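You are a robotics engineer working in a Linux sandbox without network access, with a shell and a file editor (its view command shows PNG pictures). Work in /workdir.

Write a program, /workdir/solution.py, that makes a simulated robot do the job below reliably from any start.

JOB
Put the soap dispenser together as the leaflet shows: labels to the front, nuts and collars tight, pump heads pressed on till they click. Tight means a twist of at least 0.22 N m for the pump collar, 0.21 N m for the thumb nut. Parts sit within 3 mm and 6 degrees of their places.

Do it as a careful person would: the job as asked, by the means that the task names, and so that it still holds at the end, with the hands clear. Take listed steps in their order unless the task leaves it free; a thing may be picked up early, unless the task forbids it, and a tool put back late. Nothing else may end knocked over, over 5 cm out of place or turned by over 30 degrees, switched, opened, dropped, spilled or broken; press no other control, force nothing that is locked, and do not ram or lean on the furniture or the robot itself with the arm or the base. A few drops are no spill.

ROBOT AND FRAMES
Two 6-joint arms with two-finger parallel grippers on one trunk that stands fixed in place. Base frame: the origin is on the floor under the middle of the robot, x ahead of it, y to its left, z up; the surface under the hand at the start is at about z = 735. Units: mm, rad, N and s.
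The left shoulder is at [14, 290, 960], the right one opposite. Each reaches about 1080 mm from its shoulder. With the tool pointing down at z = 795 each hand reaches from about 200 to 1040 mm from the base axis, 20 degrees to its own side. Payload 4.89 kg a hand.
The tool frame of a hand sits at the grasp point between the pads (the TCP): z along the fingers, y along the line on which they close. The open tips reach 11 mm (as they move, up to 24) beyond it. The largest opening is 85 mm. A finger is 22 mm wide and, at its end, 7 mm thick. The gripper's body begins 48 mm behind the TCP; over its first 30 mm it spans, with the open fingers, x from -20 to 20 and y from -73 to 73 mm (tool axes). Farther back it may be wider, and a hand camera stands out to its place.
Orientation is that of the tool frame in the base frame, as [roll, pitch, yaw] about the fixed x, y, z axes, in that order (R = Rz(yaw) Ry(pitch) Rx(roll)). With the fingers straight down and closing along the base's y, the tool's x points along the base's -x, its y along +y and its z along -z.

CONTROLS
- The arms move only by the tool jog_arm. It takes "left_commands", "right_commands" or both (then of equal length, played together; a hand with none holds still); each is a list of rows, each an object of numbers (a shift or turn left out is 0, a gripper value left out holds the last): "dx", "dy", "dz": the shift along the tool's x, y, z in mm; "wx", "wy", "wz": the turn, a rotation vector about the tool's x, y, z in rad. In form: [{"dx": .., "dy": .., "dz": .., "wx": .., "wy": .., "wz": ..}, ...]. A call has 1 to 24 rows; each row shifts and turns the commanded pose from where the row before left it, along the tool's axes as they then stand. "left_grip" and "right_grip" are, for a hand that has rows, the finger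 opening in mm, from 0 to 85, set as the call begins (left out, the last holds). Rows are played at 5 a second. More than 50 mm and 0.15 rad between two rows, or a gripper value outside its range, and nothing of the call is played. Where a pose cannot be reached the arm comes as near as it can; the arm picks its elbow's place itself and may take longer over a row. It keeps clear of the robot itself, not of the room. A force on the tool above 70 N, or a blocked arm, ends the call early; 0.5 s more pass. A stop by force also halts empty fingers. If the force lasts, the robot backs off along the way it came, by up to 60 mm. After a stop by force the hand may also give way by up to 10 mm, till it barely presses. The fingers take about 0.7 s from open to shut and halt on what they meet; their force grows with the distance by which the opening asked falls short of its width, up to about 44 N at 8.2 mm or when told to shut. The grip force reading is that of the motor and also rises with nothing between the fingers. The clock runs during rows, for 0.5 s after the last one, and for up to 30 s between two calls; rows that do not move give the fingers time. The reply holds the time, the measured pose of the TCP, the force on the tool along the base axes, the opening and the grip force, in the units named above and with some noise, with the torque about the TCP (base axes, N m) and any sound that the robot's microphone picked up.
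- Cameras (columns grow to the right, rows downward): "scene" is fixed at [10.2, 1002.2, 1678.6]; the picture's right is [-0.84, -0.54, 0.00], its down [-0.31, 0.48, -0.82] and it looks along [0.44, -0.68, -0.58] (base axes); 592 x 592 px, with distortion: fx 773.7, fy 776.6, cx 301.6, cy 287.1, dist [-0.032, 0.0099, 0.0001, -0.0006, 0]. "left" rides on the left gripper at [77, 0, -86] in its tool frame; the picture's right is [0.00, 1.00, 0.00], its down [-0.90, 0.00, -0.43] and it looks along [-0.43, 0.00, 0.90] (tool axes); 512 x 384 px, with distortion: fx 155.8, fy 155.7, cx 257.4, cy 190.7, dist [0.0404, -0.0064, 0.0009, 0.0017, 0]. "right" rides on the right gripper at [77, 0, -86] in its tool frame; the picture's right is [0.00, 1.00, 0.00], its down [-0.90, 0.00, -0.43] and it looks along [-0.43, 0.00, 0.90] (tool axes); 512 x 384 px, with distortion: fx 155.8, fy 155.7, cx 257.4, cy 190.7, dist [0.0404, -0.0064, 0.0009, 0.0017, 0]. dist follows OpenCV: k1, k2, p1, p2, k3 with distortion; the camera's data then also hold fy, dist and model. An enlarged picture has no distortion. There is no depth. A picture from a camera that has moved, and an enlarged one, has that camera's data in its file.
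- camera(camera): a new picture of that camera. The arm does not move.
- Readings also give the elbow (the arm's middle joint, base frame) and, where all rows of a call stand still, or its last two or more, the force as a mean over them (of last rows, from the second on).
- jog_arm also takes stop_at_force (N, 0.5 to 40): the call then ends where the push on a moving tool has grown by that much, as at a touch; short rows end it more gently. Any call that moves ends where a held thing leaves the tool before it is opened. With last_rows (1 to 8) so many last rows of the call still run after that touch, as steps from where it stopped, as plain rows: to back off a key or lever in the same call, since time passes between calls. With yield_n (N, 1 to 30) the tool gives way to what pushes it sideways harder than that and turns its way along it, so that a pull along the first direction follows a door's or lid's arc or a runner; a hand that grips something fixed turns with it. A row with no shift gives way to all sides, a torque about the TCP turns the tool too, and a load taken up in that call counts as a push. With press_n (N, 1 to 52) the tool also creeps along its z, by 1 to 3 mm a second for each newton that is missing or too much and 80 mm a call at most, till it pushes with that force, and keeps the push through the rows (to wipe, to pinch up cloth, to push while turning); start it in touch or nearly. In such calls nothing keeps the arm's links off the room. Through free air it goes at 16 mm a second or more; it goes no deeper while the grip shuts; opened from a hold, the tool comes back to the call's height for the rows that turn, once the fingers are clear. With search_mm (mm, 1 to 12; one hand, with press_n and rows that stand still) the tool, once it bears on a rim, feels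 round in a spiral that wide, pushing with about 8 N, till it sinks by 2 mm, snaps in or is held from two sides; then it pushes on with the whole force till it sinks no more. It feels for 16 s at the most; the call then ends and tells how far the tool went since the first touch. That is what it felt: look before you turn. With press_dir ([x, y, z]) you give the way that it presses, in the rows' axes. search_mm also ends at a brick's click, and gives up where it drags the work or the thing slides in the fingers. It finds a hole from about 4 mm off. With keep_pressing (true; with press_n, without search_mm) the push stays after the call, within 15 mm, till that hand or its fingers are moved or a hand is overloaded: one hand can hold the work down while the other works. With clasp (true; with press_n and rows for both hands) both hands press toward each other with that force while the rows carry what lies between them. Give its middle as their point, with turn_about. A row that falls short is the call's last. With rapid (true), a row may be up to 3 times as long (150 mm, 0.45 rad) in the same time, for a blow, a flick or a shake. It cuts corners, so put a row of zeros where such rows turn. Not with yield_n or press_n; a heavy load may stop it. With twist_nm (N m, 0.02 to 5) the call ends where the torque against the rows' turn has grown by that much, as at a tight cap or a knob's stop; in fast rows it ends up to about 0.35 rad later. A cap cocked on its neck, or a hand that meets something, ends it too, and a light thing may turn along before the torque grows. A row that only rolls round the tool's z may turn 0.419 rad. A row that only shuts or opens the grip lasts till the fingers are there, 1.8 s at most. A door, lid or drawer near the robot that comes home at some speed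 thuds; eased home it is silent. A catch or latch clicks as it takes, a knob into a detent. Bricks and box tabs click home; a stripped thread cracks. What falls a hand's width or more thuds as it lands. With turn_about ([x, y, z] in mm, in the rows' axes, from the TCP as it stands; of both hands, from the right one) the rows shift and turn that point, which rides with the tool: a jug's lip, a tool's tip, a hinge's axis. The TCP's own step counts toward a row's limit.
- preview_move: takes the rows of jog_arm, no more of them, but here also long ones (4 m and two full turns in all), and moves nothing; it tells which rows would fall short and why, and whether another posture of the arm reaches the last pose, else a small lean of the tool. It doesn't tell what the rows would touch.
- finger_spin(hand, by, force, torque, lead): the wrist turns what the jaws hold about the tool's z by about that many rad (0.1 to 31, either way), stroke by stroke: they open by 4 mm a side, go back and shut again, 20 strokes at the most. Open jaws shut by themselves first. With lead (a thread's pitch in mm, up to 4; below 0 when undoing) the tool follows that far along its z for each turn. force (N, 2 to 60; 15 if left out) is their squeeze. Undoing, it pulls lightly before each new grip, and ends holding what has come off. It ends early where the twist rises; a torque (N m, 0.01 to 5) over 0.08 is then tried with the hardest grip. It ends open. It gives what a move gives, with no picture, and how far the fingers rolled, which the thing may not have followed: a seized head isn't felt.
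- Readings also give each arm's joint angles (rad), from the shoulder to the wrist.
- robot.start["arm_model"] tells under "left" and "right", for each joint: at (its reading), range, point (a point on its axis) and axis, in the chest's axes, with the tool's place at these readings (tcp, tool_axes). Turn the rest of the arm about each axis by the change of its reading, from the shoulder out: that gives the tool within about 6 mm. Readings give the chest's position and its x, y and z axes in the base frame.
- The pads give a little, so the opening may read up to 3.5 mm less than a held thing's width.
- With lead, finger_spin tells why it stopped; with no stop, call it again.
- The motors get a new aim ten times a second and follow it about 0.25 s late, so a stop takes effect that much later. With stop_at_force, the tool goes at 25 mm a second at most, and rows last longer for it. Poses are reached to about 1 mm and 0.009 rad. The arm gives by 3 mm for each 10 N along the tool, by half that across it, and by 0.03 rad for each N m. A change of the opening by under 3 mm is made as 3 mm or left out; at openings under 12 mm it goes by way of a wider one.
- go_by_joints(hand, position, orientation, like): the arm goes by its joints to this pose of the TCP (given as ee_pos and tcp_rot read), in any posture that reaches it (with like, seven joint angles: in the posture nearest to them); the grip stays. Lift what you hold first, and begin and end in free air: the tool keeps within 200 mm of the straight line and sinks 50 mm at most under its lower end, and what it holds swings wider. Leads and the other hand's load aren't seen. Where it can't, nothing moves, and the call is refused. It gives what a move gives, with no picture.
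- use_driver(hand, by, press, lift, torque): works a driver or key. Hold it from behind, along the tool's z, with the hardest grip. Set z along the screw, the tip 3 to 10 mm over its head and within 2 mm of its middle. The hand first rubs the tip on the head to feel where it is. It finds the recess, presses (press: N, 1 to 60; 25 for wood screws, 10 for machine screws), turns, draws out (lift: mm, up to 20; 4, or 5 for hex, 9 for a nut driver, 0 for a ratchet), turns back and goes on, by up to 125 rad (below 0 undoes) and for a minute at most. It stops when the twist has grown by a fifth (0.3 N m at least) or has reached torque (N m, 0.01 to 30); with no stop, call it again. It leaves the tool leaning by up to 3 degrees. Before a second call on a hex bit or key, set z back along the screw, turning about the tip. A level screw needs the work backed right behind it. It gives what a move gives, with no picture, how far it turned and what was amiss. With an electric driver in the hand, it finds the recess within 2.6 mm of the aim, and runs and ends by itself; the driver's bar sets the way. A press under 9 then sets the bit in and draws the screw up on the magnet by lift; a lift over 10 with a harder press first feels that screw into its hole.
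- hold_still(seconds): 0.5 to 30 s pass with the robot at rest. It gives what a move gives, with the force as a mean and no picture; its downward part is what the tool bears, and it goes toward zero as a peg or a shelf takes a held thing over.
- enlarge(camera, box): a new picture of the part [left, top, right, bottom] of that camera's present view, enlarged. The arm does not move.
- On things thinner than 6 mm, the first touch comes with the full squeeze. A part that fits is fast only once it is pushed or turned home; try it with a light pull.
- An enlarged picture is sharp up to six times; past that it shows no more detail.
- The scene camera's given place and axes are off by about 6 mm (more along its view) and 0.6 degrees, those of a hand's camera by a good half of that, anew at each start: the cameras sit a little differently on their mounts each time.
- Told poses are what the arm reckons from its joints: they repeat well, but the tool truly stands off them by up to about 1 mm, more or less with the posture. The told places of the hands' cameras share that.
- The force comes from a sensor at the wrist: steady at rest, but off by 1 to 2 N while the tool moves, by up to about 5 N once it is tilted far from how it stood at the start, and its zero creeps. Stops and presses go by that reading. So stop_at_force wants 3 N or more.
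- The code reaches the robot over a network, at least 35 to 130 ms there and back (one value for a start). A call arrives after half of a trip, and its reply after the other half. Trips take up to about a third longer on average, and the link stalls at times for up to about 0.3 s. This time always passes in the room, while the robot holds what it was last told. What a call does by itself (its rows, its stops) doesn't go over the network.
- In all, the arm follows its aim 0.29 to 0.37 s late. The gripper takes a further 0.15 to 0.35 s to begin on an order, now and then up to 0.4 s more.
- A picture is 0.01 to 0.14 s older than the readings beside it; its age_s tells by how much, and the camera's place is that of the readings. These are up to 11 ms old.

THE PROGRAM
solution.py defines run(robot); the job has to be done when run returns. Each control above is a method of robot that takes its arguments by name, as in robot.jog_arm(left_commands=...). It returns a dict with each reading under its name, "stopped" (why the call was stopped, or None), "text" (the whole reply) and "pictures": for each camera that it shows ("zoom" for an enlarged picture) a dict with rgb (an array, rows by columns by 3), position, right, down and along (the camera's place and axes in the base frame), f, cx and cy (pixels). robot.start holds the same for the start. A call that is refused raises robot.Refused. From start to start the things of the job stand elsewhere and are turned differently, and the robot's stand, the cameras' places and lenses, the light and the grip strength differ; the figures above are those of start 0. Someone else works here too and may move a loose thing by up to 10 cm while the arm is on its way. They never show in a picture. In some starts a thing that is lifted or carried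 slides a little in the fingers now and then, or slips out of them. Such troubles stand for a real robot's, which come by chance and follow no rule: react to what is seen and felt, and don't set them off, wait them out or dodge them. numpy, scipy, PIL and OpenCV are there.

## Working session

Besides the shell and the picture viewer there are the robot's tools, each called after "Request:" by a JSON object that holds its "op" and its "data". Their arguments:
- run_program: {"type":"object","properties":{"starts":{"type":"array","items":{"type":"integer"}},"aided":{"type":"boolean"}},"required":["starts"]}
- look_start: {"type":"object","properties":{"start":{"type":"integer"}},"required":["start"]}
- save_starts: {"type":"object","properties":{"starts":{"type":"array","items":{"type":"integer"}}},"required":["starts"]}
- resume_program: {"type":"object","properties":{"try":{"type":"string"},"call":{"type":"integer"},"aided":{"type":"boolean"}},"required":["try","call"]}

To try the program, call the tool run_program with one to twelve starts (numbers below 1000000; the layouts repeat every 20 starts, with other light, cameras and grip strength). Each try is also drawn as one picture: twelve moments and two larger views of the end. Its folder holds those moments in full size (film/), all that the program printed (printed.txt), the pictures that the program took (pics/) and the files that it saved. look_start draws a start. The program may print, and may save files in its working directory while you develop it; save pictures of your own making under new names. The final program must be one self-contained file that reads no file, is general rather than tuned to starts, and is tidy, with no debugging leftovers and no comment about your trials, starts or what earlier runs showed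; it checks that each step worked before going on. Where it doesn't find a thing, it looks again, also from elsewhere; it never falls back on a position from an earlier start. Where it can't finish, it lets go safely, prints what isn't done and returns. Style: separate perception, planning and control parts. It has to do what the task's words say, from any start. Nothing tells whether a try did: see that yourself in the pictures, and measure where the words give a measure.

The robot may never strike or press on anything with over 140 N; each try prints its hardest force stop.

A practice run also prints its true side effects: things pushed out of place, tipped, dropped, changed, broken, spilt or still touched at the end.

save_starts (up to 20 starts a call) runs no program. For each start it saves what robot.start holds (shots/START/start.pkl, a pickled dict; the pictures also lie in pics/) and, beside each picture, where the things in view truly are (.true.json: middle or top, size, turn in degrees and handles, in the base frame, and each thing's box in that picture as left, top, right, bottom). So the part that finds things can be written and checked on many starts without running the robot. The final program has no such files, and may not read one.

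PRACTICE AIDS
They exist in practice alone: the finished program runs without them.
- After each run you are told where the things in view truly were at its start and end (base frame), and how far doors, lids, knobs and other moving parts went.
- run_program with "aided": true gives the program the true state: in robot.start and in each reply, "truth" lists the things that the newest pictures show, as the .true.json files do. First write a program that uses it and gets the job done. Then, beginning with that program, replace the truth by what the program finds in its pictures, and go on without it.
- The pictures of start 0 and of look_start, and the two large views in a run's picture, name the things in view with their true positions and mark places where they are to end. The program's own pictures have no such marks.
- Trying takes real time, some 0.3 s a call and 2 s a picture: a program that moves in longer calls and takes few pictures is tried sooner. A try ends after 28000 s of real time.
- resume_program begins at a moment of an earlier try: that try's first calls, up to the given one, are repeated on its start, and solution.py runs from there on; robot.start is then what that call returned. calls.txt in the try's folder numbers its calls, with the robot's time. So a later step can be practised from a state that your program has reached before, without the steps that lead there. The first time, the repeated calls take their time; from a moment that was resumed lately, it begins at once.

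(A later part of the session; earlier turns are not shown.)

```bash
cd /workdir && cat src/30_vision.py src/40_world.py
```

```text
# =============================================================================
# Perception: outlines of the shapes are matched to the edges in the pictures
# =============================================================================

FLAT = (20, 20, 0.01, 1e-5, 1e-5, 0.3)  # how freely a fit may shift and turn a thing, by axis
FREE = (20, 20, 20, 0.3, 0.3, 0.3)


class Hue(NamedTuple):
    low: float
    high: float
    saturation: float  # the least
    mix: tuple         # of red, green and blue that makes it stand out


HUES = {"green": Hue(70, 150, 0.25, (-0.5, 1, -0.5)), "orange": Hue(8, 42, 0.3, (1, -0.6, -0.4)),
        "purple": Hue(240, 300, 0.18, (0.2, -1, 0.8))}


class Body(NamedTuple):
    shape: Shape
    pose: np.ndarray
    tint: str = ""

    @property
    def middle(self):
        return apply(self.pose, self.shape.middle)

    @property
    def points(self):
        return apply(self.pose, self.shape.points)

    def at(self, pose):
        return self._replace(pose=pose)

    def distance(self, points):
        return self.shape.distance(apply(inverse(self.pose), points))


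class Match(NamedTuple):
    score: float
    pose: np.ndarray


def sample(image, pixels):
    return cv2.remap(image, np.ascontiguousarray(pixels, np.float32), None, cv2.INTER_LINEAR)


class View:
    """An undistorted picture, the place it was taken from and the bodies that ride in front of the camera."""

    def __init__(self, picture, mount, grey, blinds):
        self.rgb, self.focal = picture["rgb"], picture["f"]
        self.size = np.array(self.rgb.shape[1::-1])
        self.centre = np.array([picture["cx"], picture["cy"]]) - 0.5
        axes = Rotation.from_matrix(np.column_stack([picture[axis] for axis in ("right", "down", "along")]))
        self.pose = shift(picture["position"]) @ turn(axes.as_rotvec()) @ mount
        self.grey = np.percentile(self.rgb[:len(self.rgb) // 2], 60, axis=(0, 1)) if grey is None else grey
        self.blinds, self.slope_cache, self.field_cache = blinds, {}, {}

    @cached_property
    def balanced(self):
        return (self.rgb / self.grey).astype(np.float32)

    @cached_property
    def hsv(self):
        return cv2.cvtColor(cv2.GaussianBlur(self.balanced, (0, 0), 1.0), cv2.COLOR_RGB2HSV)

    def tinted(self, tint):
        hue, saturation, value = cv2.split(self.hsv)
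        if tint not in HUES:
            return (value < 0.6) & (saturation < 0.4)
        low, high, least, _ = HUES[tint]
        return (hue > low) & (hue < high) & (saturation > least) & (saturation * value > 0.1)

    def slopes(self, blur, tint):
        """Colour gradients along the columns and rows, in units of the picture's grain."""
        tones = np.sqrt(self.balanced + 0.15)
        if tint in HUES:
            tones = 0.1 * tones + (self.balanced @ np.float32(HUES[tint].mix))[..., None] * np.float32([1, -1, 0])
        smooth = cv2.GaussianBlur(tones, (0, 0), blur)
        across, down = cv2.Sobel(smooth, cv2.CV_32F, 1, 0), cv2.Sobel(smooth, cv2.CV_32F, 0, 1)
        grain = float(np.sqrt(np.median((across[::4, ::4] ** 2 + down[::4, ::4] ** 2).sum(-1)))) + 0.02 / blur
        return across / grain, down / grain

    def field(self, blur, tint):
        """Edge directions as doubled angles, of length one on a clear edge next to that tint."""
        blur = float(1.3 ** round(np.log(max(blur, 1.0)) / np.log(1.3)))
        if (blur, tint) not in self.field_cache:
            across, down = self.slopes(blur, tint)
            field = np.dstack([dot(across, across) - dot(down, down), 2 * dot(across, down)])
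            energy = length(field)
            field /= (np.maximum(energy, cv2.GaussianBlur(energy, (0, 0), 1.5 * blur)) + 4)[..., None]
            if tint:
                size = int(2 * blur + 2) * 2 + 1
                field *= cv2.dilate(self.tinted(tint).astype(np.uint8), np.ones((size, size), np.uint8))[..., None]
            self.field_cache[blur, tint] = field
        return self.field_cache[blur, tint]

    def project(self, points):
        local = apply(inverse(self.pose), points)
        return local[..., :2] / np.maximum(local[..., 2:], 1) * self.focal + self.centre

    def scale(self, points):
        """Pixels to a millimetre at those points."""
        return self.focal / np.maximum((points - origin(self.pose)) @ self.pose[:3, 2], 30)

    def sees(self, points, covers=()):
        pixels, eye = self.project(points), origin(self.pose)
        seen = (pixels > 3).all(-1) & (pixels < self.size - 4).all(-1)
        rays = unit(points - eye)
        for cover in (*self.blinds, *covers):
            offset = cover.middle - eye
            near = seen & (offset @ offset - (rays @ offset) ** 2 < cover.shape.radius ** 2)
            if near.any():
                back = inverse(cover.pose)
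                seen[near] = ~cover.shape.hides(apply(back, points[near]), apply(back, eye), -0.6)
        return seen

    def outline(self, body, covers=None):
        """Contour points, their outward directions, and the share of the contour that the covers leave in sight."""
        points, outward, shown = body.shape.contours(apply(inverse(body.pose), origin(self.pose)))
        points, outward = apply(body.pose, points[shown]), outward[shown] @ body.pose[:3, :3].T
        seen = np.ones(len(points), bool) if covers is None else self.sees(points, covers)
        return points[seen], outward[seen], seen.sum() / max(len(seen), 1)

    def agreement(self, points, outward, offsets, blur, tint):
        """How well the edges follow an outline to within a blur (mm), for each of several shifts of it."""
        axes, field = self.pose[:3, :3], self.field(blur * np.median(self.scale(points)), tint)
        cos, sin = unit((outward @ axes)[:, :2]).T
        local = apply(inverse(self.pose), points).astype(np.float32) + (offsets @ axes).astype(np.float32)[:, None]
        pixels = local[..., :2] * (np.float32(self.focal) / np.maximum(local[..., 2:], 1))
        found = sample(field, pixels + self.centre.astype(np.float32)).reshape(len(offsets), -1)
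        return found @ np.column_stack([cos ** 2 - sin ** 2, 2 * cos * sin]).ravel().astype(np.float32) / len(points)

    def fills(self, body, points, outward):
        """How well a body's colour stays within its outline: from -1 to 1."""
        back, beyond = inverse(body.pose), points + 2 * outward
        rim = ~body.shape.hides(apply(back, 2 * beyond - origin(self.pose)), apply(back, origin(self.pose)))
        tinted = self.tinted(body.tint).astype(np.float32)
        inside, outside = (sample(tinted, self.project(spots)[None])[0] for spots in (points - 2 * outward, beyond))
        return float((inside - 2 * inside * outside) @ rim / max(rim.sum(), 1))

    def pulls(self, body, covers, reach):
        """Per contour point: its place, pixels gained per mm moved, pixels to the nearest edge, and a weight."""
        points, outward, _ = self.outline(body, covers)
        if not len(points):
            return points, outward, np.zeros(0), np.zeros(0)
        if body.tint not in self.slope_cache:
            self.slope_cache[body.tint] = self.slopes(1.2, body.tint)
        normals, scale = (outward @ self.pose[:3, :3])[:, :2], self.scale(points)
        span = np.ceil(max(2.0, reach * np.median(scale)))
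        steps = np.arange(-span - 0.5, span + 0.6, 0.5)
        pixels = self.project(points)[:, None] + unit(normals)[:, None] * steps[:, None]
        strength = length(sum(sample(slope, pixels) * normal[:, None, None]
                              for slope, normal in zip(self.slope_cache[body.tint], unit(normals).T)))
        before, here, after = strength[:, :-2], strength[:, 1:-1], strength[:, 2:]
        merit = here * ((here > before) & (here >= after)) * np.exp(-(steps[1:-1] / span) ** 2)
        best = np.arange(len(points)), merit.argmax(1)
        before, here, after, valid = before[best], here[best], after[best], merit[best] > 0
        offsets = steps[1:-1][best[1]] + valid * 0.25 * (before - after) / np.minimum(before - 2 * here + after, -1e-6)
        return points, outward * (scale / length(normals))[:, None], offsets, valid * here ** 2 / (here ** 2 + 12)

    def paleness(self, body, face, covers):
        """The share of a coloured part's front that is printed over; None if the front can't be made out."""
        middle, width, height, _ = face
        spots = apply(body.pose, [middle + x * X + z * Z for x in spaced(width, 0.7) for z in spaced(height, 0.7)])
        seen = self.sees(spots, covers)
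        facing = unit(origin(self.pose) - spots.mean(0)) @ -body.pose[:3, 1]
        if seen.mean() < 0.6 or facing < 0.3 or facing * height * self.scale(spots.mean(0)) < 7:
            return None
        saturation = sample(self.hsv, self.project(spots[seen])[None])[0, :, 1]
        return float(np.mean(saturation < max(0.7 * np.percentile(saturation, 90), HUES[body.tint].saturation)))


def score(views, body, covers=(), enough=0.3):
    """From 0 to 1, how clearly the pictures show that body; less if they hold too little of its outline."""
    total = seen = 0.0
    for view in views:
        points, outward, share = view.outline(body, covers)
        if len(points):
            edges = view.agreement(points, outward, np.zeros((1, 3)), 0.3, body.tint)[0]
            total += share * (0.6 * edges + 0.4 * view.fills(body, points, outward) if body.tint in HUES else edges)
            seen += share
    return float(total / max(seen, enough))


def robust_step(rows, offsets, weights, state, freedom):
    """The change of state that best explains the offsets, with little heed to stray ones."""
    step, prior = np.zeros(len(state)), 1 / np.square(freedom)
    for tolerance in np.geomspace(max(np.abs(offsets).max(initial=0), 1.5), 1.5, 6):
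        trust = weights / (1 + ((offsets - rows @ step) / tolerance) ** 2) ** 2
        step = np.linalg.solve(rows.T @ (rows * trust[:, None]) + np.diag(prior),
                               rows.T @ (trust * offsets) - prior * state)
    return step


def twist_rows(points, gains, pivot, axes):
    return np.hstack([gains @ axes, np.cross(points - pivot, gains) @ axes])


def twisted(body, twist, axes=AXES):
    return body.at(shift(axes @ twist[:3]) @ turned(body.pose, axes @ twist[3:], body.middle))


def refine(views, body, reach, covers=(), freedom=FLAT, axes=AXES):
    """The pose, within reach of the body's, at which its outline lies on the edges."""
    state, moved = np.zeros(6), body
    for share in (1, 0.7, 0.5, 0.3, 0.2, 0.15):
        pulls = [view.pulls(moved, covers, share * reach) for view in views]
        points, gains, offsets, weights = (np.concatenate(column) for column in zip(*pulls))
        state += robust_step(twist_rows(points, gains, moved.middle, axes), offsets, weights, state, freedom)
        moved = twisted(body, state, axes)
    return moved.pose


def calibrate(views, body):
    """How the camera sits on its mount, and where the body lies, so that all views agree. Corrects the views."""
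    freedom = np.r_[FLAT, 6, 6, 6, 0.008, 0.008, 0.008]
    told, state, moved = [view.pose for view in views], np.zeros(12), body
    for reach in (14, 11, 8, 6, 4, 3, 2, 1.5, 1, 0.7, 0.5):
        blocks = []
        for view in views:
            points, gains, offsets, weights = view.pulls(moved, (), reach)
            by_mount = -twist_rows(points, gains, origin(view.pose), view.pose[:3, :3])
            blocks.append((np.hstack([twist_rows(points, gains, moved.middle, AXES), by_mount]), offsets, weights))
        state += robust_step(*(np.concatenate(column) for column in zip(*blocks)), state, freedom)
        moved, mount = twisted(body, state[:6]), shift(state[6:9]) @ turn(state[9:])
        for view, pose in zip(views, told):
            view.pose = pose @ mount
    return mount, moved


def yaws_of(kind, pose, reach=np.pi):
    """The turns about the vertical that have to be tried to find a part that rests like that."""
    upright = abs(pose[2, 2]) > 0.98
    if upright and not kind.looks_alike:
        return [0.0]
    arms = (kind.shape.points - kind.shape.middle) @ pose[:2, :3].T
    reach = min(reach, np.pi / kind.looks_alike) if upright else reach
    count = int(np.ceil(reach * length(arms).max() / (1.5 * kind.grain)))
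    return np.arange(-count, count + 1) * reach / max(count, 1)


def sweep(view, bodies, offsets, grain, covers=None):
    """For each of the bodies, the shift among the offsets at which the picture shows it best."""
    matches = []
    for body in bodies:
        points, outward, _ = view.outline(body, covers)
        if len(points) >= 8:
            some = np.linspace(0, len(points) - 1, min(len(points), 90)).astype(int)
            scores = view.agreement(points[some], outward[some], offsets, grain / 2, body.tint)
            matches.append(Match(float(scores.max()), shift(offsets[scores.argmax()]) @ body.pose))
    return matches


def distinct(matches, count, apart):
    """The best few matches that differ from each other."""
    kept = []
    for match in sorted(matches, key=lambda m: -m.score):
        if len(kept) == count:
            break
        if all(length(origin(match.pose - other.pose)) > apart or abs(match.pose - other.pose)[:3, :3].max() > 0.3
               for other in kept):
            kept.append(match)
    return kept


def polish(views, body, matches, grain, covers, count=3, enough=0.3, **options):
    """The best matches, refined and scored afresh, best first."""
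    poses = [refine(views, body.at(match.pose), 1.5 * grain, covers, **options)
             for match in distinct(matches, count, 1.5 * grain)]
    return distinct([Match(score(views, body.at(pose), covers, enough), pose) for pose in poses], count, grain)


def find_near(views, kind, body, covers, reach, yaw_reach, **options):
    """The best match for a body that may have slid and turned on what it rests on."""
    tries = [twisted(body, np.r_[0, 0, 0, yaw * Z]) for yaw in yaws_of(kind, body.pose, yaw_reach)]
    offsets = lattice(reach, kind.grain)
    matches = [match for view in views for match in sweep(view, tries, offsets, kind.grain, covers)]
    return polish(views, body, [Match(1, body.pose)] + matches, kind.grain, covers, **options)[0]


def find_in_hand(view, kind, load, tool):
    """The best match for a part that may have slid and swivelled between the pads."""
    axes, pads = tool[:3, :3], apply(tool, 15 * Z)
    count = int(0.4 * kind.shape.radius / kind.grain)
    tries = [load.at(turned(load.pose, angle * axes[:, 1], pads)) for angle in np.linspace(-0.4, 0.4, 2 * count + 1)]
    rough = sweep(view, tries, lattice(14, kind.grain / 2, axes.T[::2]), kind.grain / 2, ())
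    freedom = (3, 0.1, 3, 0.003, 0.05, 0.003 if kind.looks_alike != 1 else 0.1)
    return polish([view], load, [Match(1, load.pose)] + rough, kind.grain / 2, (), 4, 0.1, freedom=freedom, axes=axes)[0]


def resting(kind, up):
    """The part resting on the plane z = 0 with that own direction up, its middle over the origin."""
    pose = swing(unit(np.asarray(up, float)), Z)
    middle = apply(pose, kind.shape.middle)
    return shift(-middle[0], -middle[1], -apply(pose, kind.shape.points)[:, 2].min()) @ pose


def candidates(view, kind, body, spots, covers):
    """Rough matches for a body that rests, as it does at the origin, on any of the spots."""
    spots = spots[view.sees(spots + body.middle)]
    if body.tint:
        from_tint = cv2.distanceTransform((~view.tinted(body.tint)).astype(np.uint8), cv2.DIST_L2, 3)
        columns, rows = view.project(spots + body.middle).astype(int).T
        spots = spots[from_tint[rows, columns] < 0.3 * min(kind.shape.radius, 80) * view.scale(spots)]
    spots = spots[view.sees(spots + body.middle * 1.5, covers)]
    poses = [turn(yaw * Z) @ body.pose for yaw in yaws_of(kind, body.pose)]
    tiles = np.floor(spots[:, :2] / (60 + 0.5 * kind.shape.radius)) @ (1, 1000)
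    matches = []
    for tile in np.unique(tiles):
        inside = spots[tiles == tile]
        tries = [body.at(shift(inside.mean(0)) @ pose) for pose in poses]
        matches += distinct(sweep(view, tries, inside - inside.mean(0), kind.grain), 3, 2 * kind.grain)
    return matches
# =============================================================================
# Perception: what is known of the work place
# =============================================================================


class Part:
    def __init__(self, kind, tint=""):
        self.kind, self.tint = kind, tint
        self.pose = None      # None while its place isn't known
        self.lost_at = None   # where it went missing
        self.seat = None      # set once it rests on the stand
        self.blank = set()    # sides that were seen to bear no print
        self.front_known = kind.face is None

    def __str__(self):
        return f"{self.tint} {self.kind.name}" if self.tint in HUES else self.kind.name

    @property
    def body(self):
        return Body(self.kind.shape, self.pose, self.tint)

    def side(self, index):
        """Its pose if that side were its front."""
        return self.pose @ turn(2 * np.pi * index / self.kind.looks_alike * Z)

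    def forget_front(self):
        self.blank, self.front_known = set(), self.kind.face is None

    def lose(self, point):
        self.pose, self.seat, self.lost_at = None, None, point
        self.forget_front()


def merged(bodies):
    whole = Shape([])
    for body in bodies:
        whole = whole.joined(body.shape, body.pose)
    return whole


class World:
    def __init__(self):
        self.bench, self.stand = Part(BENCH), Part(STAND, "black")
        self.parts = [Part(seat.kind, seat.tint) for seat in SEATS]
        self.bar = next(part for part in self.parts if part.kind is BAR)

    @property
    def mounted(self):
        return [part for part in self.parts if part.seat]

    @property
    def missing(self):
        """What hasn't been found, large things first, since they explain most of a picture."""
        return sorted((part for part in (self.stand, *self.parts) if part.pose is None),
                      key=lambda part: -part.kind.shape.radius)

    def bodies(self, *without):
        if self.bench.pose is None:
            return []
        known = [part for part in (self.bench, self.stand, *self.parts) if part.pose is not None]
        return [Body(SURROUNDINGS, self.bench.pose)] + [part.body for part in known if part not in without]

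    def obstacles(self, *without):
        return merged([Body(TABLE_TOP, np.eye(4)), *self.bodies(*without)])

    def assembly(self):
        shape = STAND.shape
        for part in self.mounted:
            shape = shape.joined(part.kind.shape, inverse(self.stand.pose) @ part.pose)
        return Body(shape, self.stand.pose)

    def base_of(self, seat):
        return next((part for part in self.mounted
                     if part.kind.name == seat.kind.sits_on and part.seat.place[0] == seat.place[0]), None)

    def seat_pose(self, seat):
        pose, base = self.stand.pose @ shift(seat.place), self.base_of(seat)
        return placed(pose, np.r_[base.pose[:2, 3], pose[2, 3]]) if base else pose

    def parts_for(self, seat):
        return [part for part in self.parts
                if (part.kind, part.tint) == (seat.kind, seat.tint) and part.seat in (None, seat)]

    def rests_on(self, part, seat):
        """Whether a part lies on the seat, the right way round and ready to be fastened."""
        seated = aligned(part.kind, self.seat_pose(seat), part.pose)
        *aside, height = origin(part.pose - seated)
        return (part.front_known and length(aside) < 4 and -2 < height < part.kind.proud + 4
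                and gap(part.pose, seated)[1] < 4 * DEG)

    def level(self, points):
        """The height of the board or the table under each point."""
        local = apply(inverse(self.bench.pose), points)
        return np.where((abs(local[..., 0]) < 420) & (abs(local[..., 1] - 85) < 140), BOARD, TABLE)

    def spots(self, centre, reach, step):
        """Places on the board or the table round a point."""
        spots = centre + lattice(reach, step)
        spots[:, 2] = self.level(spots)
        return spots

    def follow_stand(self, views):
        """Finds the stand anew, with all that is on it."""
        covers = self.bodies(self.stand, *self.mounted)
        match = find_near(views, STAND, self.assembly(), covers, 115, 0.6)
        if match.score < STAND.clear:
            return False
        motion = match.pose @ inverse(self.stand.pose)
        for part in (self.stand, *self.mounted):
            part.pose = motion @ part.pose
        return True

    def follow(self, part, views, reach=None):
        """Finds a part anew close to where it was."""
        kind, covers = part.kind, self.bodies(part)
        yaw_reach = 0.6 if reach is None else reach / kind.shape.radius
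        match = find_near(views, kind, part.body, covers, reach or min(115, kind.shape.radius), yaw_reach)
        distance = gap(match.pose, part.pose)[0]
        if match.score < kind.clear * (0.7 if distance < 4 else 1):
            return False
        if distance > 12:
            part.forget_front()
        part.pose = match.pose
        self.read_front(part, views)
        return True

    def read_front(self, part, views):
        """Tells the front of a tag or bottle by its print, or by all other sides being blank."""
        if part.front_known:
            return
        sides, covers = set(range(part.kind.looks_alike)), self.bodies(part)
        printed = set()
        for view, side in itertools.product(views, sides):
            paleness = view.paleness(part.body.at(part.side(side)), part.kind.face, covers)
            if paleness is not None:
                (printed if paleness > part.kind.face.pale else part.blank).add(side)
        fronts = printed - part.blank or sides - part.blank
        if len(fronts) == 1:
            part.pose, part.front_known = part.side(fronts.pop()), True
        elif not fronts:
            part.forget_front()

    def discover(self, part, views, centre, reach, ups):
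        """Looks for a part in its nests and seats, then on the board and table round a point."""
        kind, covers = part.kind, self.bodies()
        nests = [self.bench.pose @ shift(nest) for nest in kind.nests]
        if part.lost_at is not None:
            nests += [raised(self.seat_pose(seat), kind.proud) for seat in SEATS if seat.kind is kind]
        if self.adopt(part, views, [find_near(views, kind, part.body.at(nest), covers, 4, 0) for nest in nests]):
            return True
        spots = self.spots(centre, reach, kind.grain)
        rough = [match for view in views for up in ups
                 for match in candidates(view, kind, part.body.at(resting(kind, up)), spots, covers)]
        rough = self.possible(part, rough)
        return self.adopt(part, views, polish(views, part.body, rough, kind.grain, covers, 12, 0.7))

    def possible(self, part, matches):
        """The matches that don't put the part inside something else."""
        obstacles = self.obstacles(part, self.bench)
        best = sorted(matches, key=lambda match: -match.score)[:200]
        inner = (part.kind.shape.points[::4] + part.kind.shape.middle) / 2
        return [match for match in best if np.mean(obstacles.distance(apply(match.pose, inner)) < 0) < 0.05]

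    def adopt(self, part, views, matches):
        for match in self.possible(part, matches)[:1]:
            if match.score >= 1.1 * part.kind.clear:
                part.pose = match.pose
                self.read_front(part, views)
        return part.pose is not None
```

```bash
cd /workdir && cat src/50_planning.py src/60_arm.py
```

```text
# =============================================================================
# Planning: reach, grasps, viewpoints and routes
# =============================================================================

HOVER = 50         # distance from which a part or a seat is looked at before the hand closes in
ROLL_LIMIT = 2.92
HOME = np.array([330, 345, TABLE + 345])  # of the left hand; a hand waits there while the other one works
CAMERA = np.array([77, 0, -86])
SIGHTS = unit(np.array([(-0.3, 0, 1), (-0.2, 0.7, 1), (-0.2, -0.7, 1)]))  # in the tool's frame, clear of the fingers


class Setback(Exception):
    """A step didn't work; it may be tried again."""


class GiveUp(Exception):
    """The job can't be finished."""


class Chain:
    """The kinematics of one arm, in its elbow-up posture."""

    def __init__(self, model, chest):
        points, axes = apply(chest, model["point"]), np.array(model["axis"]) @ chest[:3, :3].T
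        self.base, self.mirror = points[0], -np.sign(axes[0, 2])
        self.upper, self.fore = (length(np.cross(points[b] - points[a], axes[1])) for a, b in ((1, 3), (3, 4)))
        self.offset = (points[6] - points[0]) @ axes[1]
        self.wrist = abs((points[6] - points[5]) @ axes[5])
        self.hand = abs((apply(chest, model["tcp"]) - points[5]) @ axes[6])
        self.home = shift(HOME * (1, self.mirror, 1)) @ DOWN
        self.other_arm = Shape([Box((HOME + (-260, 40, 270)) * (1, -self.mirror, 1), (640, 240, 600))])

    def solve(self, poses):
        """For tool poses: the elbow's bend (0 if out of reach), the wrist's roll and points along the links."""
        forward, along = poses[..., :3, 0], poses[..., :3, 2]
        centre = poses[..., :3, 3] - self.hand * along - self.base
        azimuth = np.arctan2(centre[..., 1], centre[..., 0]) - np.arcsin(
            np.clip(self.offset / length(centre[..., :2]), -1, 1))
        out = np.stack([np.cos(azimuth), np.sin(azimuth), 0 * azimuth], -1)
        axis = np.cross(Z, out)
        link = unit(np.cross(along, axis))
        joint = centre - self.wrist * link - self.offset * axis
        bend = np.arccos(np.clip(
            (dot(joint, joint) - self.upper ** 2 - self.fore ** 2) / (2 * self.upper * self.fore), -1, 1))
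        lean = np.arctan2(dot(joint, out), joint[..., 2]) - np.arctan2(
            self.fore * np.sin(bend), self.upper + self.fore * np.cos(bend))
        elbow = self.upper * (np.sin(lean)[..., None] * out + np.cos(lean)[..., None] * Z)
        roll = np.arctan2(self.mirror * dot(np.cross(link, forward), along), -dot(link, forward))
        links = [centre - self.wrist * link] + [joint + share * (elbow - joint) for share in (0, 0.2, 0.4)]
        return bend, roll, self.base + np.stack(links, -2)

    def strain(self, poses):
        """How awkward the poses are; infinite where they can't be taken."""
        bend, roll, _ = self.solve(poses)
        tilt = np.arccos(np.clip(-poses[..., 2, 2], -1, 1))
        own_side = self.mirror * poses[..., 1, 3] > np.minimum(300 - 0.9 * poses[..., 0, 3], -20)
        possible = (bend > 0.3) & (bend < 2.6) & (abs(roll) < ROLL_LIMIT) & (tilt < 1.05) & own_side
        return np.where(possible, 1.5 * tilt + 0.12 * abs(roll) + 2 * np.maximum(0.6 - bend, 0), np.inf)

    def roll(self, pose):
        return float(self.solve(pose)[1])

    def rolled(self, pose, roll):
        return pose @ turn(self.mirror * (self.roll(pose) - roll) * Z)

    def within_reach(self, pose):
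        """The pose, drawn toward the shoulder as far as it takes to reach it."""
        roll = self.roll(pose)
        for _ in range(40):
            if self.solve(pose)[0] > 0.28:
                break
            pose = shift(5 * unit((self.base - origin(pose)) * (1, 1, 0))) @ pose
        return self.rolled(pose, roll)

    def line(self, start, end, step):
        """Poses along a straight line, with the wrist rolling the way that its limits allow."""
        tilt, rolls = turn_of(swing(start[:3, 2], end[:3, 2])), (self.roll(start), self.roll(end))
        way = origin(end) - origin(start)

        def at(share):
            pose = placed(turn(share * tilt) @ start, origin(start) + share * way)
            return self.rolled(pose, np.interp(share, (0, 1), rolls))

        count = int(length(way) / step) + 1
        while True:
            poses = [at(index / count) for index in range(count + 1)]
            turning = max(gap(a, b)[1] for a, b in itertools.pairwise(poses))
            if turning < 0.145 or count > 200:
                return poses[1:]
            count = int(count * turning / 0.14) + 1

    def room(self, poses, balls, obstacles):
        """For each pose, the clearance of the points among the balls, and that of the true balls and the links."""
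        spots = balls[:, :3] @ poses[:, :3, :3].transpose(0, 2, 1) + poses[:, None, :3, 3]
        gaps, links = (np.minimum(obstacles.distance(points), self.other_arm.distance(points))
                       for points in (spots, self.solve(poses)[2]))
        gaps, bulky = gaps - balls[:, 3], balls[:, 3] > 0
        return gaps[:, ~bulky].min(1), np.minimum(gaps[:, bulky].min(1), links.min(1) - 70)


class Transfer(NamedTuple):
    side: str
    grasp: Grasp
    goal: np.ndarray
    cost: float


class Planner:
    def __init__(self, world, chains):
        self.world, self.chains = world, chains

    def grasp_costs(self, chain, kind, poses, lift, obstacles=None, usable=True):
        """By pose of the part and by grasp, how hard it is to come, hold the part there and go."""
        tools = poses[:, None] @ np.array([grasp.tool for grasp in kind.grasps])
        stations = (tools, tools @ shift(-HOVER * Z), raised(tools, lift))
        costs = np.where(usable, np.max([chain.strain(station) for station in stations], axis=0), np.inf)
        levers = (poses @ shift(kind.shape.middle * Z))[:, None, :3, 3] - (tools @ shift(15 * Z))[..., :3, 3]
        costs += np.maximum(abs(dot(np.cross(levers, Z), tools[..., :3, 1])) - 15, 0) / 8
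        known = {}
        for index in zip(*np.nonzero(np.isfinite(costs))) if obstacles else ():
            key = (np.round(tools[index], 2) + 0.0).tobytes()
            if key not in known:
                known[key] = self.crowding(chain, tools[index], kind.grasps[index[1]], obstacles)
            costs[index] += known[key]
        return costs

    @staticmethod
    def crowding(chain, tool, grasp, obstacles):
        depths = (fingertip(grasp.opening - SLACK) - fingertip(grasp.opening), -HOVER / 2)
        poses = np.array([tool @ shift(depth * Z) for depth in depths])
        fingers, bulk = (gaps.min() for gaps in chain.room(poses, hand_balls(grasp.opening), obstacles))
        return 2 / (fingers + 1) + 8 / (bulk + 3) if fingers > 0.3 and bulk > 0 else np.inf

    def transfer(self, part, goals, onward=0.0):
        """The best way to take a part from where it is to one of the goals; None if there is none."""
        kind, best = part.kind, None
        here, there = self.world.obstacles(), self.world.obstacles(part)
        for side, chain in self.chains.items():
            taking = self.grasp_costs(chain, kind, part.pose[None], kind.entry + 15, here)
            leaving = self.grasp_costs(chain, kind, goals, kind.entry + HOVER, there, np.isfinite(taking))
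            costs = 0.7 * taking + leaving + [grasp.cost for grasp in kind.grasps] + np.reshape(onward, (-1, 1))
            goal, grasp = np.unravel_index(costs.argmin(), costs.shape)
            if costs[goal, grasp] < (best.cost if best else np.inf):
                best = Transfer(side, kind.grasps[grasp], goals[goal], costs[goal, grasp])
        return best

    def resting_places(self, part):
        """Poses in which a part can be set down with room round it, and what speaks against each."""
        kind, world = part.kind, self.world
        if kind.nests:
            taken = [other.pose for other in world.parts if other is not part and other.pose is not None]
            nests = [world.bench.pose @ shift(nest) for nest in kind.nests]
            poses = [nest @ turn(yaw * Z) for nest in nests if all(gap(nest, pose)[0] > 30 for pose in taken)
                     for yaw in np.radians((0, 180) if kind.looks_alike else ALL_ROUND)]
            return np.reshape(poses, (-1, 4, 4)), np.array([gap(pose, part.pose)[0] / 400 for pose in poses])
        things = merged([Body(FIXTURES, world.bench.pose), *world.bodies(part, world.bench)])
        spots = world.spots(origin(world.bench.pose), 540, 15)
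        spots = spots[(np.ptp(world.level(spots[:, None] + lattice(45, 30)), axis=1) == 0) & (spots[:, 0] > TABLE_FRONT)]
        room = np.minimum(things.distance(spots), things.distance(spots + 80 * Z))
        ways = length(spots - part.body.middle) + length(spots - origin(world.bench.pose))
        costs = np.where(room > 45, 200 / np.clip(room, 45, 120) + ways / 400, np.inf)
        chosen = []
        for index in np.argsort(costs)[:np.isfinite(costs).sum()]:
            if len(chosen) < 14 and all(length(spots[index] - spots[other]) > 90 for other in chosen):
                chosen.append(index)
        rests = [turn(yaw * Z) @ resting(kind, up) @ turn(roll * Z) for up in kind.ups for yaw in np.radians(ALL_ROUND[::2])
                 for roll in np.radians(SQUARE[:kind.looks_alike if kind.face and not up[2] else 1])]
        places = [(shift(spots[index]) @ rest, costs[index]) for index in chosen for rest in rests]
        poses, costs = map(np.array, zip(*places))
        points = np.array([apply(pose, kind.shape.points[::8]) for pose in poses])
        free = (things.distance(points).min(1) > 15) & (np.ptp(world.level(points), axis=1) == 0)
        return poses[free], costs[free]

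    def relay(self, part, seat_pose):
        """A move to the resting place from which the part gets to its seat most easily; None if there is none."""
        kind, obstacles = part.kind, self.world.obstacles(part)
        places, costs = self.resting_places(part)
        if not len(places):
            return None
        tables = [self.grasp_costs(chain, kind, places, kind.entry + 25) for chain in self.chains.values()]
        onward = np.full(len(places), np.inf)
        for chain, table in zip(self.chains.values(), tables):
            seating = self.grasp_costs(chain, kind, equivalents(kind, seat_pose), kind.entry + HOVER, obstacles)
            onward = np.minimum(onward, np.where(places[:, 2, 2] > 0.9, (table + seating.min(0)).min(1), np.inf))
        for table in 2 * tables:
            onward = np.minimum(onward, 4 + (table + (table + onward[:, None]).min(0)).min(1))
        useful = np.isfinite(onward)
        return self.transfer(part, places[useful], (costs + onward)[useful]) if useful.any() else None

    def refuge(self, side, part, grasp, hold):
        """Where a part can be set down as it is held."""
        chain, obstacles = self.chains[side], self.world.obstacles(part)
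        places, costs = self.resting_places(part)
        tools = places @ inverse(hold)
        costs = costs + np.maximum(chain.strain(tools), chain.strain(raised(tools, part.kind.entry + HOVER)))
        for index in np.argsort(costs)[:np.isfinite(costs).sum()]:
            if np.isfinite(self.crowding(chain, tools[index], grasp, obstacles)):
                return places[index]
        raise GiveUp(f"there is no place for the {part}")

    def over(self, point, prefer):
        """The arm that can work straight down on a point."""
        poses = np.array([shift(point + height * Z) @ DOWN for height in (0, HOVER)])
        costs = {side: chain.strain(poses).max() + 0.5 * (side != prefer) for side, chain in self.chains.items()}
        if not np.isfinite(min(costs.values())):
            raise Setback("no arm reaches straight down on it")
        return min(costs, key=costs.get)

    def viewpoint(self, point, distance, sight, starts):
        """The arm, among those with a start given, and its pose to see a point roughly along that sight."""
        turns = [turn(out * Y) @ turn(yaw * Z) @ turn(tilt * Y) @ DOWN for yaw in np.radians(ALL_ROUND[::2])
                 for tilt, out in ((0, 0), (0.3, 0), (-0.3, 0), (-0.6, 0), (0, -0.4))]
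        poses = np.array([placed(pose, point - pose[:3, :3] @ (CAMERA + (distance + extra) * ray))
                          for pose in turns for extra in (0, 50, 110) for ray in SIGHTS])
        eyes = poses[:, :3, :3] @ CAMERA + poses[:, :3, 3]
        obstacles, options = self.world.obstacles(), []
        misses = 5 * length(unit(point - eyes) - unit(sight)) + length(point - eyes) / 200
        misses += 0.6 * abs(dot(unit(point - eyes), poses[:, :3, 1]))
        for side, start in starts.items():
            chain = self.chains[side]
            costs = chain.strain(poses) + misses + length(poses[:, :3, 3] - origin(start)) / 600
            for index in np.argsort(costs)[:np.isfinite(costs).sum()]:
                if poses[index, 2, 3] > BOARD + 170 and np.min(chain.room(poses[[index]], hand_balls(85), obstacles)) > 25:
                    options.append((costs[index], side, poses[index]))
                    break
        if not options:
            raise Setback("no arm gets a view of it")
        return min(options, key=lambda option: option[0])[1:]

    def route(self, side, start, goal, balls, obstacles, step):
        """Poses that lead up, across and down to the goal, well clear of everything."""
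        chain = self.chains[side]
        distance, angle = gap(start, goal)
        if distance < 20 and angle < 0.3 and abs(chain.roll(start) - chain.roll(goal)) < 1:
            return chain.line(start, goal, step)
        lowest = max(start[2, 3], goal[2, 3], BOARD + 175 if distance > 120 else 0)
        best_room, best = 0, None
        for level in lowest + np.arange(0, 260, 20):
            corners = [start, *(chain.within_reach(raised(p, level - p[2, 3])) for p in (start, goal)), goal]
            legs = [np.array([a] + chain.line(a, b, 25)) for a, b in itertools.pairwise(corners)]
            up, across, down = (np.minimum(*chain.room(leg, balls, obstacles)) for leg in legs)
            room = min(across.min(), 24 * up.min() / np.clip(up[0], 0.5, 8) if up[0] > 0.5 else 24,
                       24 * down.min() / np.clip(down[-1], 0.5, 8) if down[-1] > 0.5 else 24)
            if room > best_room and chain.solve(legs[1])[0].min() > 0.15:
                best_room, best = room, corners
            if best_room > 20:
                break
        if best is None:
            raise Setback("there is no free way for the arm")
        return [pose for a, b in itertools.pairwise(best) for pose in chain.line(a, b, step)]
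# =============================================================================
# Control: one arm with its hand and camera
# =============================================================================


def row(start, end):
    step = inverse(start) @ end
    return dict(zip(("dx", "dy", "dz", "wx", "wy", "wz"), map(float, (*origin(step), *turn_of(step)))))


class Arm:
    def __init__(self, robot, side):
        self.robot, self.side = robot, side
        chest = shift(robot.start["chest position"])
        self.chain = Chain(robot.start["arm_model"][side], chest)
        self.lens = robot.start["pictures"][side]
        self.mount, self.grey = np.eye(4), None
        self.part = self.grasp = self.hold = None  # what it holds, how, and the part's pose in the tool's frame
        self.read(robot.start)
        self.aim = self.first_pose = self.pose

    def read(self, reply):
        self.reply = reply
        self.pose = shift(self.reading("ee_pos")) @ turn(Rotation.from_euler("xyz", self.reading("tcp_rot")).as_rotvec())
        self.opening, self.torque = self.reading("grip_width"), self.reading("wrist_torque")[2]

    def reading(self, name):
        return self.reply[f"{self.side}_{name}"]

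    @property
    def load(self):
        return self.part.body.at(self.pose @ self.hold)

    def balls(self, opening):
        """Points and balls that cover the hand and its load."""
        balls = hand_balls(round(opening))
        if self.part:
            points = apply(self.hold, self.part.kind.shape.points[::3])
            balls = np.vstack([balls, np.column_stack([points, np.zeros(len(points))])])
        return balls

    def play(self, path, opening=None, **options):
        """Goes through the poses; tells whether it got to the end."""
        if opening is not None:
            options[f"{self.side}_grip"] = float(np.clip(opening, 0, 85))
        for first in range(0, len(path), 24):
            poses = [self.aim, *path[first:first + 24]]
            rows = [row(start, end) for start, end in itertools.pairwise(poses)]
            self.read(self.robot.jog_arm(**{f"{self.side}_commands": rows}, **options))
            self.aim = self.pose if self.reply["stopped"] else poses[-1]
            if self.part and self.opening < self.grasp.width - 6:
                part, middle, self.part = self.part, self.load.middle, None
                part.lose(middle)
                raise Setback(f"the {part} slipped out of the fingers")
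            if self.reply["stopped"]:
                return False
        return True

    def follow(self, path, opening=None):
        """Goes through poses in free air."""
        if not self.play(path, opening):
            raise Setback(f"the {self.side} arm was stopped: {self.reply['stopped']}")
        distance, angle = gap(self.pose, self.aim)
        if distance > 2 or angle > 0.012:
            self.aim = self.pose
        if distance > 10:
            raise Setback(f"the {self.side} arm fell short of its goal")

    def move(self, goal, step=30, opening=None):
        self.follow(self.chain.line(self.aim, goal, step), opening)

    def settle(self, goal):
        """Goes to a pose and trims out what it misses it by; returns that trim, for the moves that follow."""
        self.follow(self.chain.line(self.aim, goal, 20) + [goal])
        trim = shift(origin(goal) - origin(self.pose))
        self.play([trim @ self.aim])
        return self.aim @ inverse(goal)

    def feel(self, goal, force, step=3):
        """Goes straight toward the goal till it pushes with that force; tells whether it met something."""
        start = self.aim
        if self.play(self.chain.line(start, goal, step), stop_at_force=force):
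            return False
        way = origin(goal) - origin(start)
        on_line = between(start, goal, np.clip((origin(self.pose) - origin(start)) @ way / max(way @ way, 1e-6), 0, 1))
        if gap(on_line, self.pose)[0] < 2:
            self.aim = on_line
        return True

    def twist(self, angle, step, lead, torque):
        """Screws the hand forward (lead: mm a radian) till the torque grows by that much; tells whether it never did."""
        count = max(1, int(np.ceil(abs(angle) / step - 1e-6)))
        advance = turn(angle / count * Z) @ shift(angle / count * lead * Z)
        return self.play([self.aim @ np.linalg.matrix_power(advance, index + 1) for index in range(count)], twist_nm=torque)

    def grip(self, opening):
        self.play([self.aim], opening)

    def look(self, point, radius):
        """A picture that is enlarged as far as a ball round the point allows."""
        lens = self.lens
        offset = apply(self.first_pose @ inverse(self.pose), point) - lens["position"]
        depth = max(offset @ lens["along"], 30)
        slope = np.array([offset @ lens["right"], offset @ lens["down"]]) / depth
        size = np.array(lens["rgb"].shape[1::-1])
        half = size * np.clip(lens["f"] * radius / depth * np.sqrt(1 + slope @ slope) / size[1], 1 / 12, 1 / 2)
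        centre = np.clip(lens["f"] * slope + (lens["cx"], lens["cy"]), half, size - half)
        reply = self.robot.enlarge(camera=self.side, box=[float(edge) for edge in (*centre - half, *centre + half)])
        view = View(reply["pictures"]["zoom"], self.mount, self.grey, [Body(hand_shape(round(self.opening)), self.pose)])
        self.grey = view.grey
        return view
```

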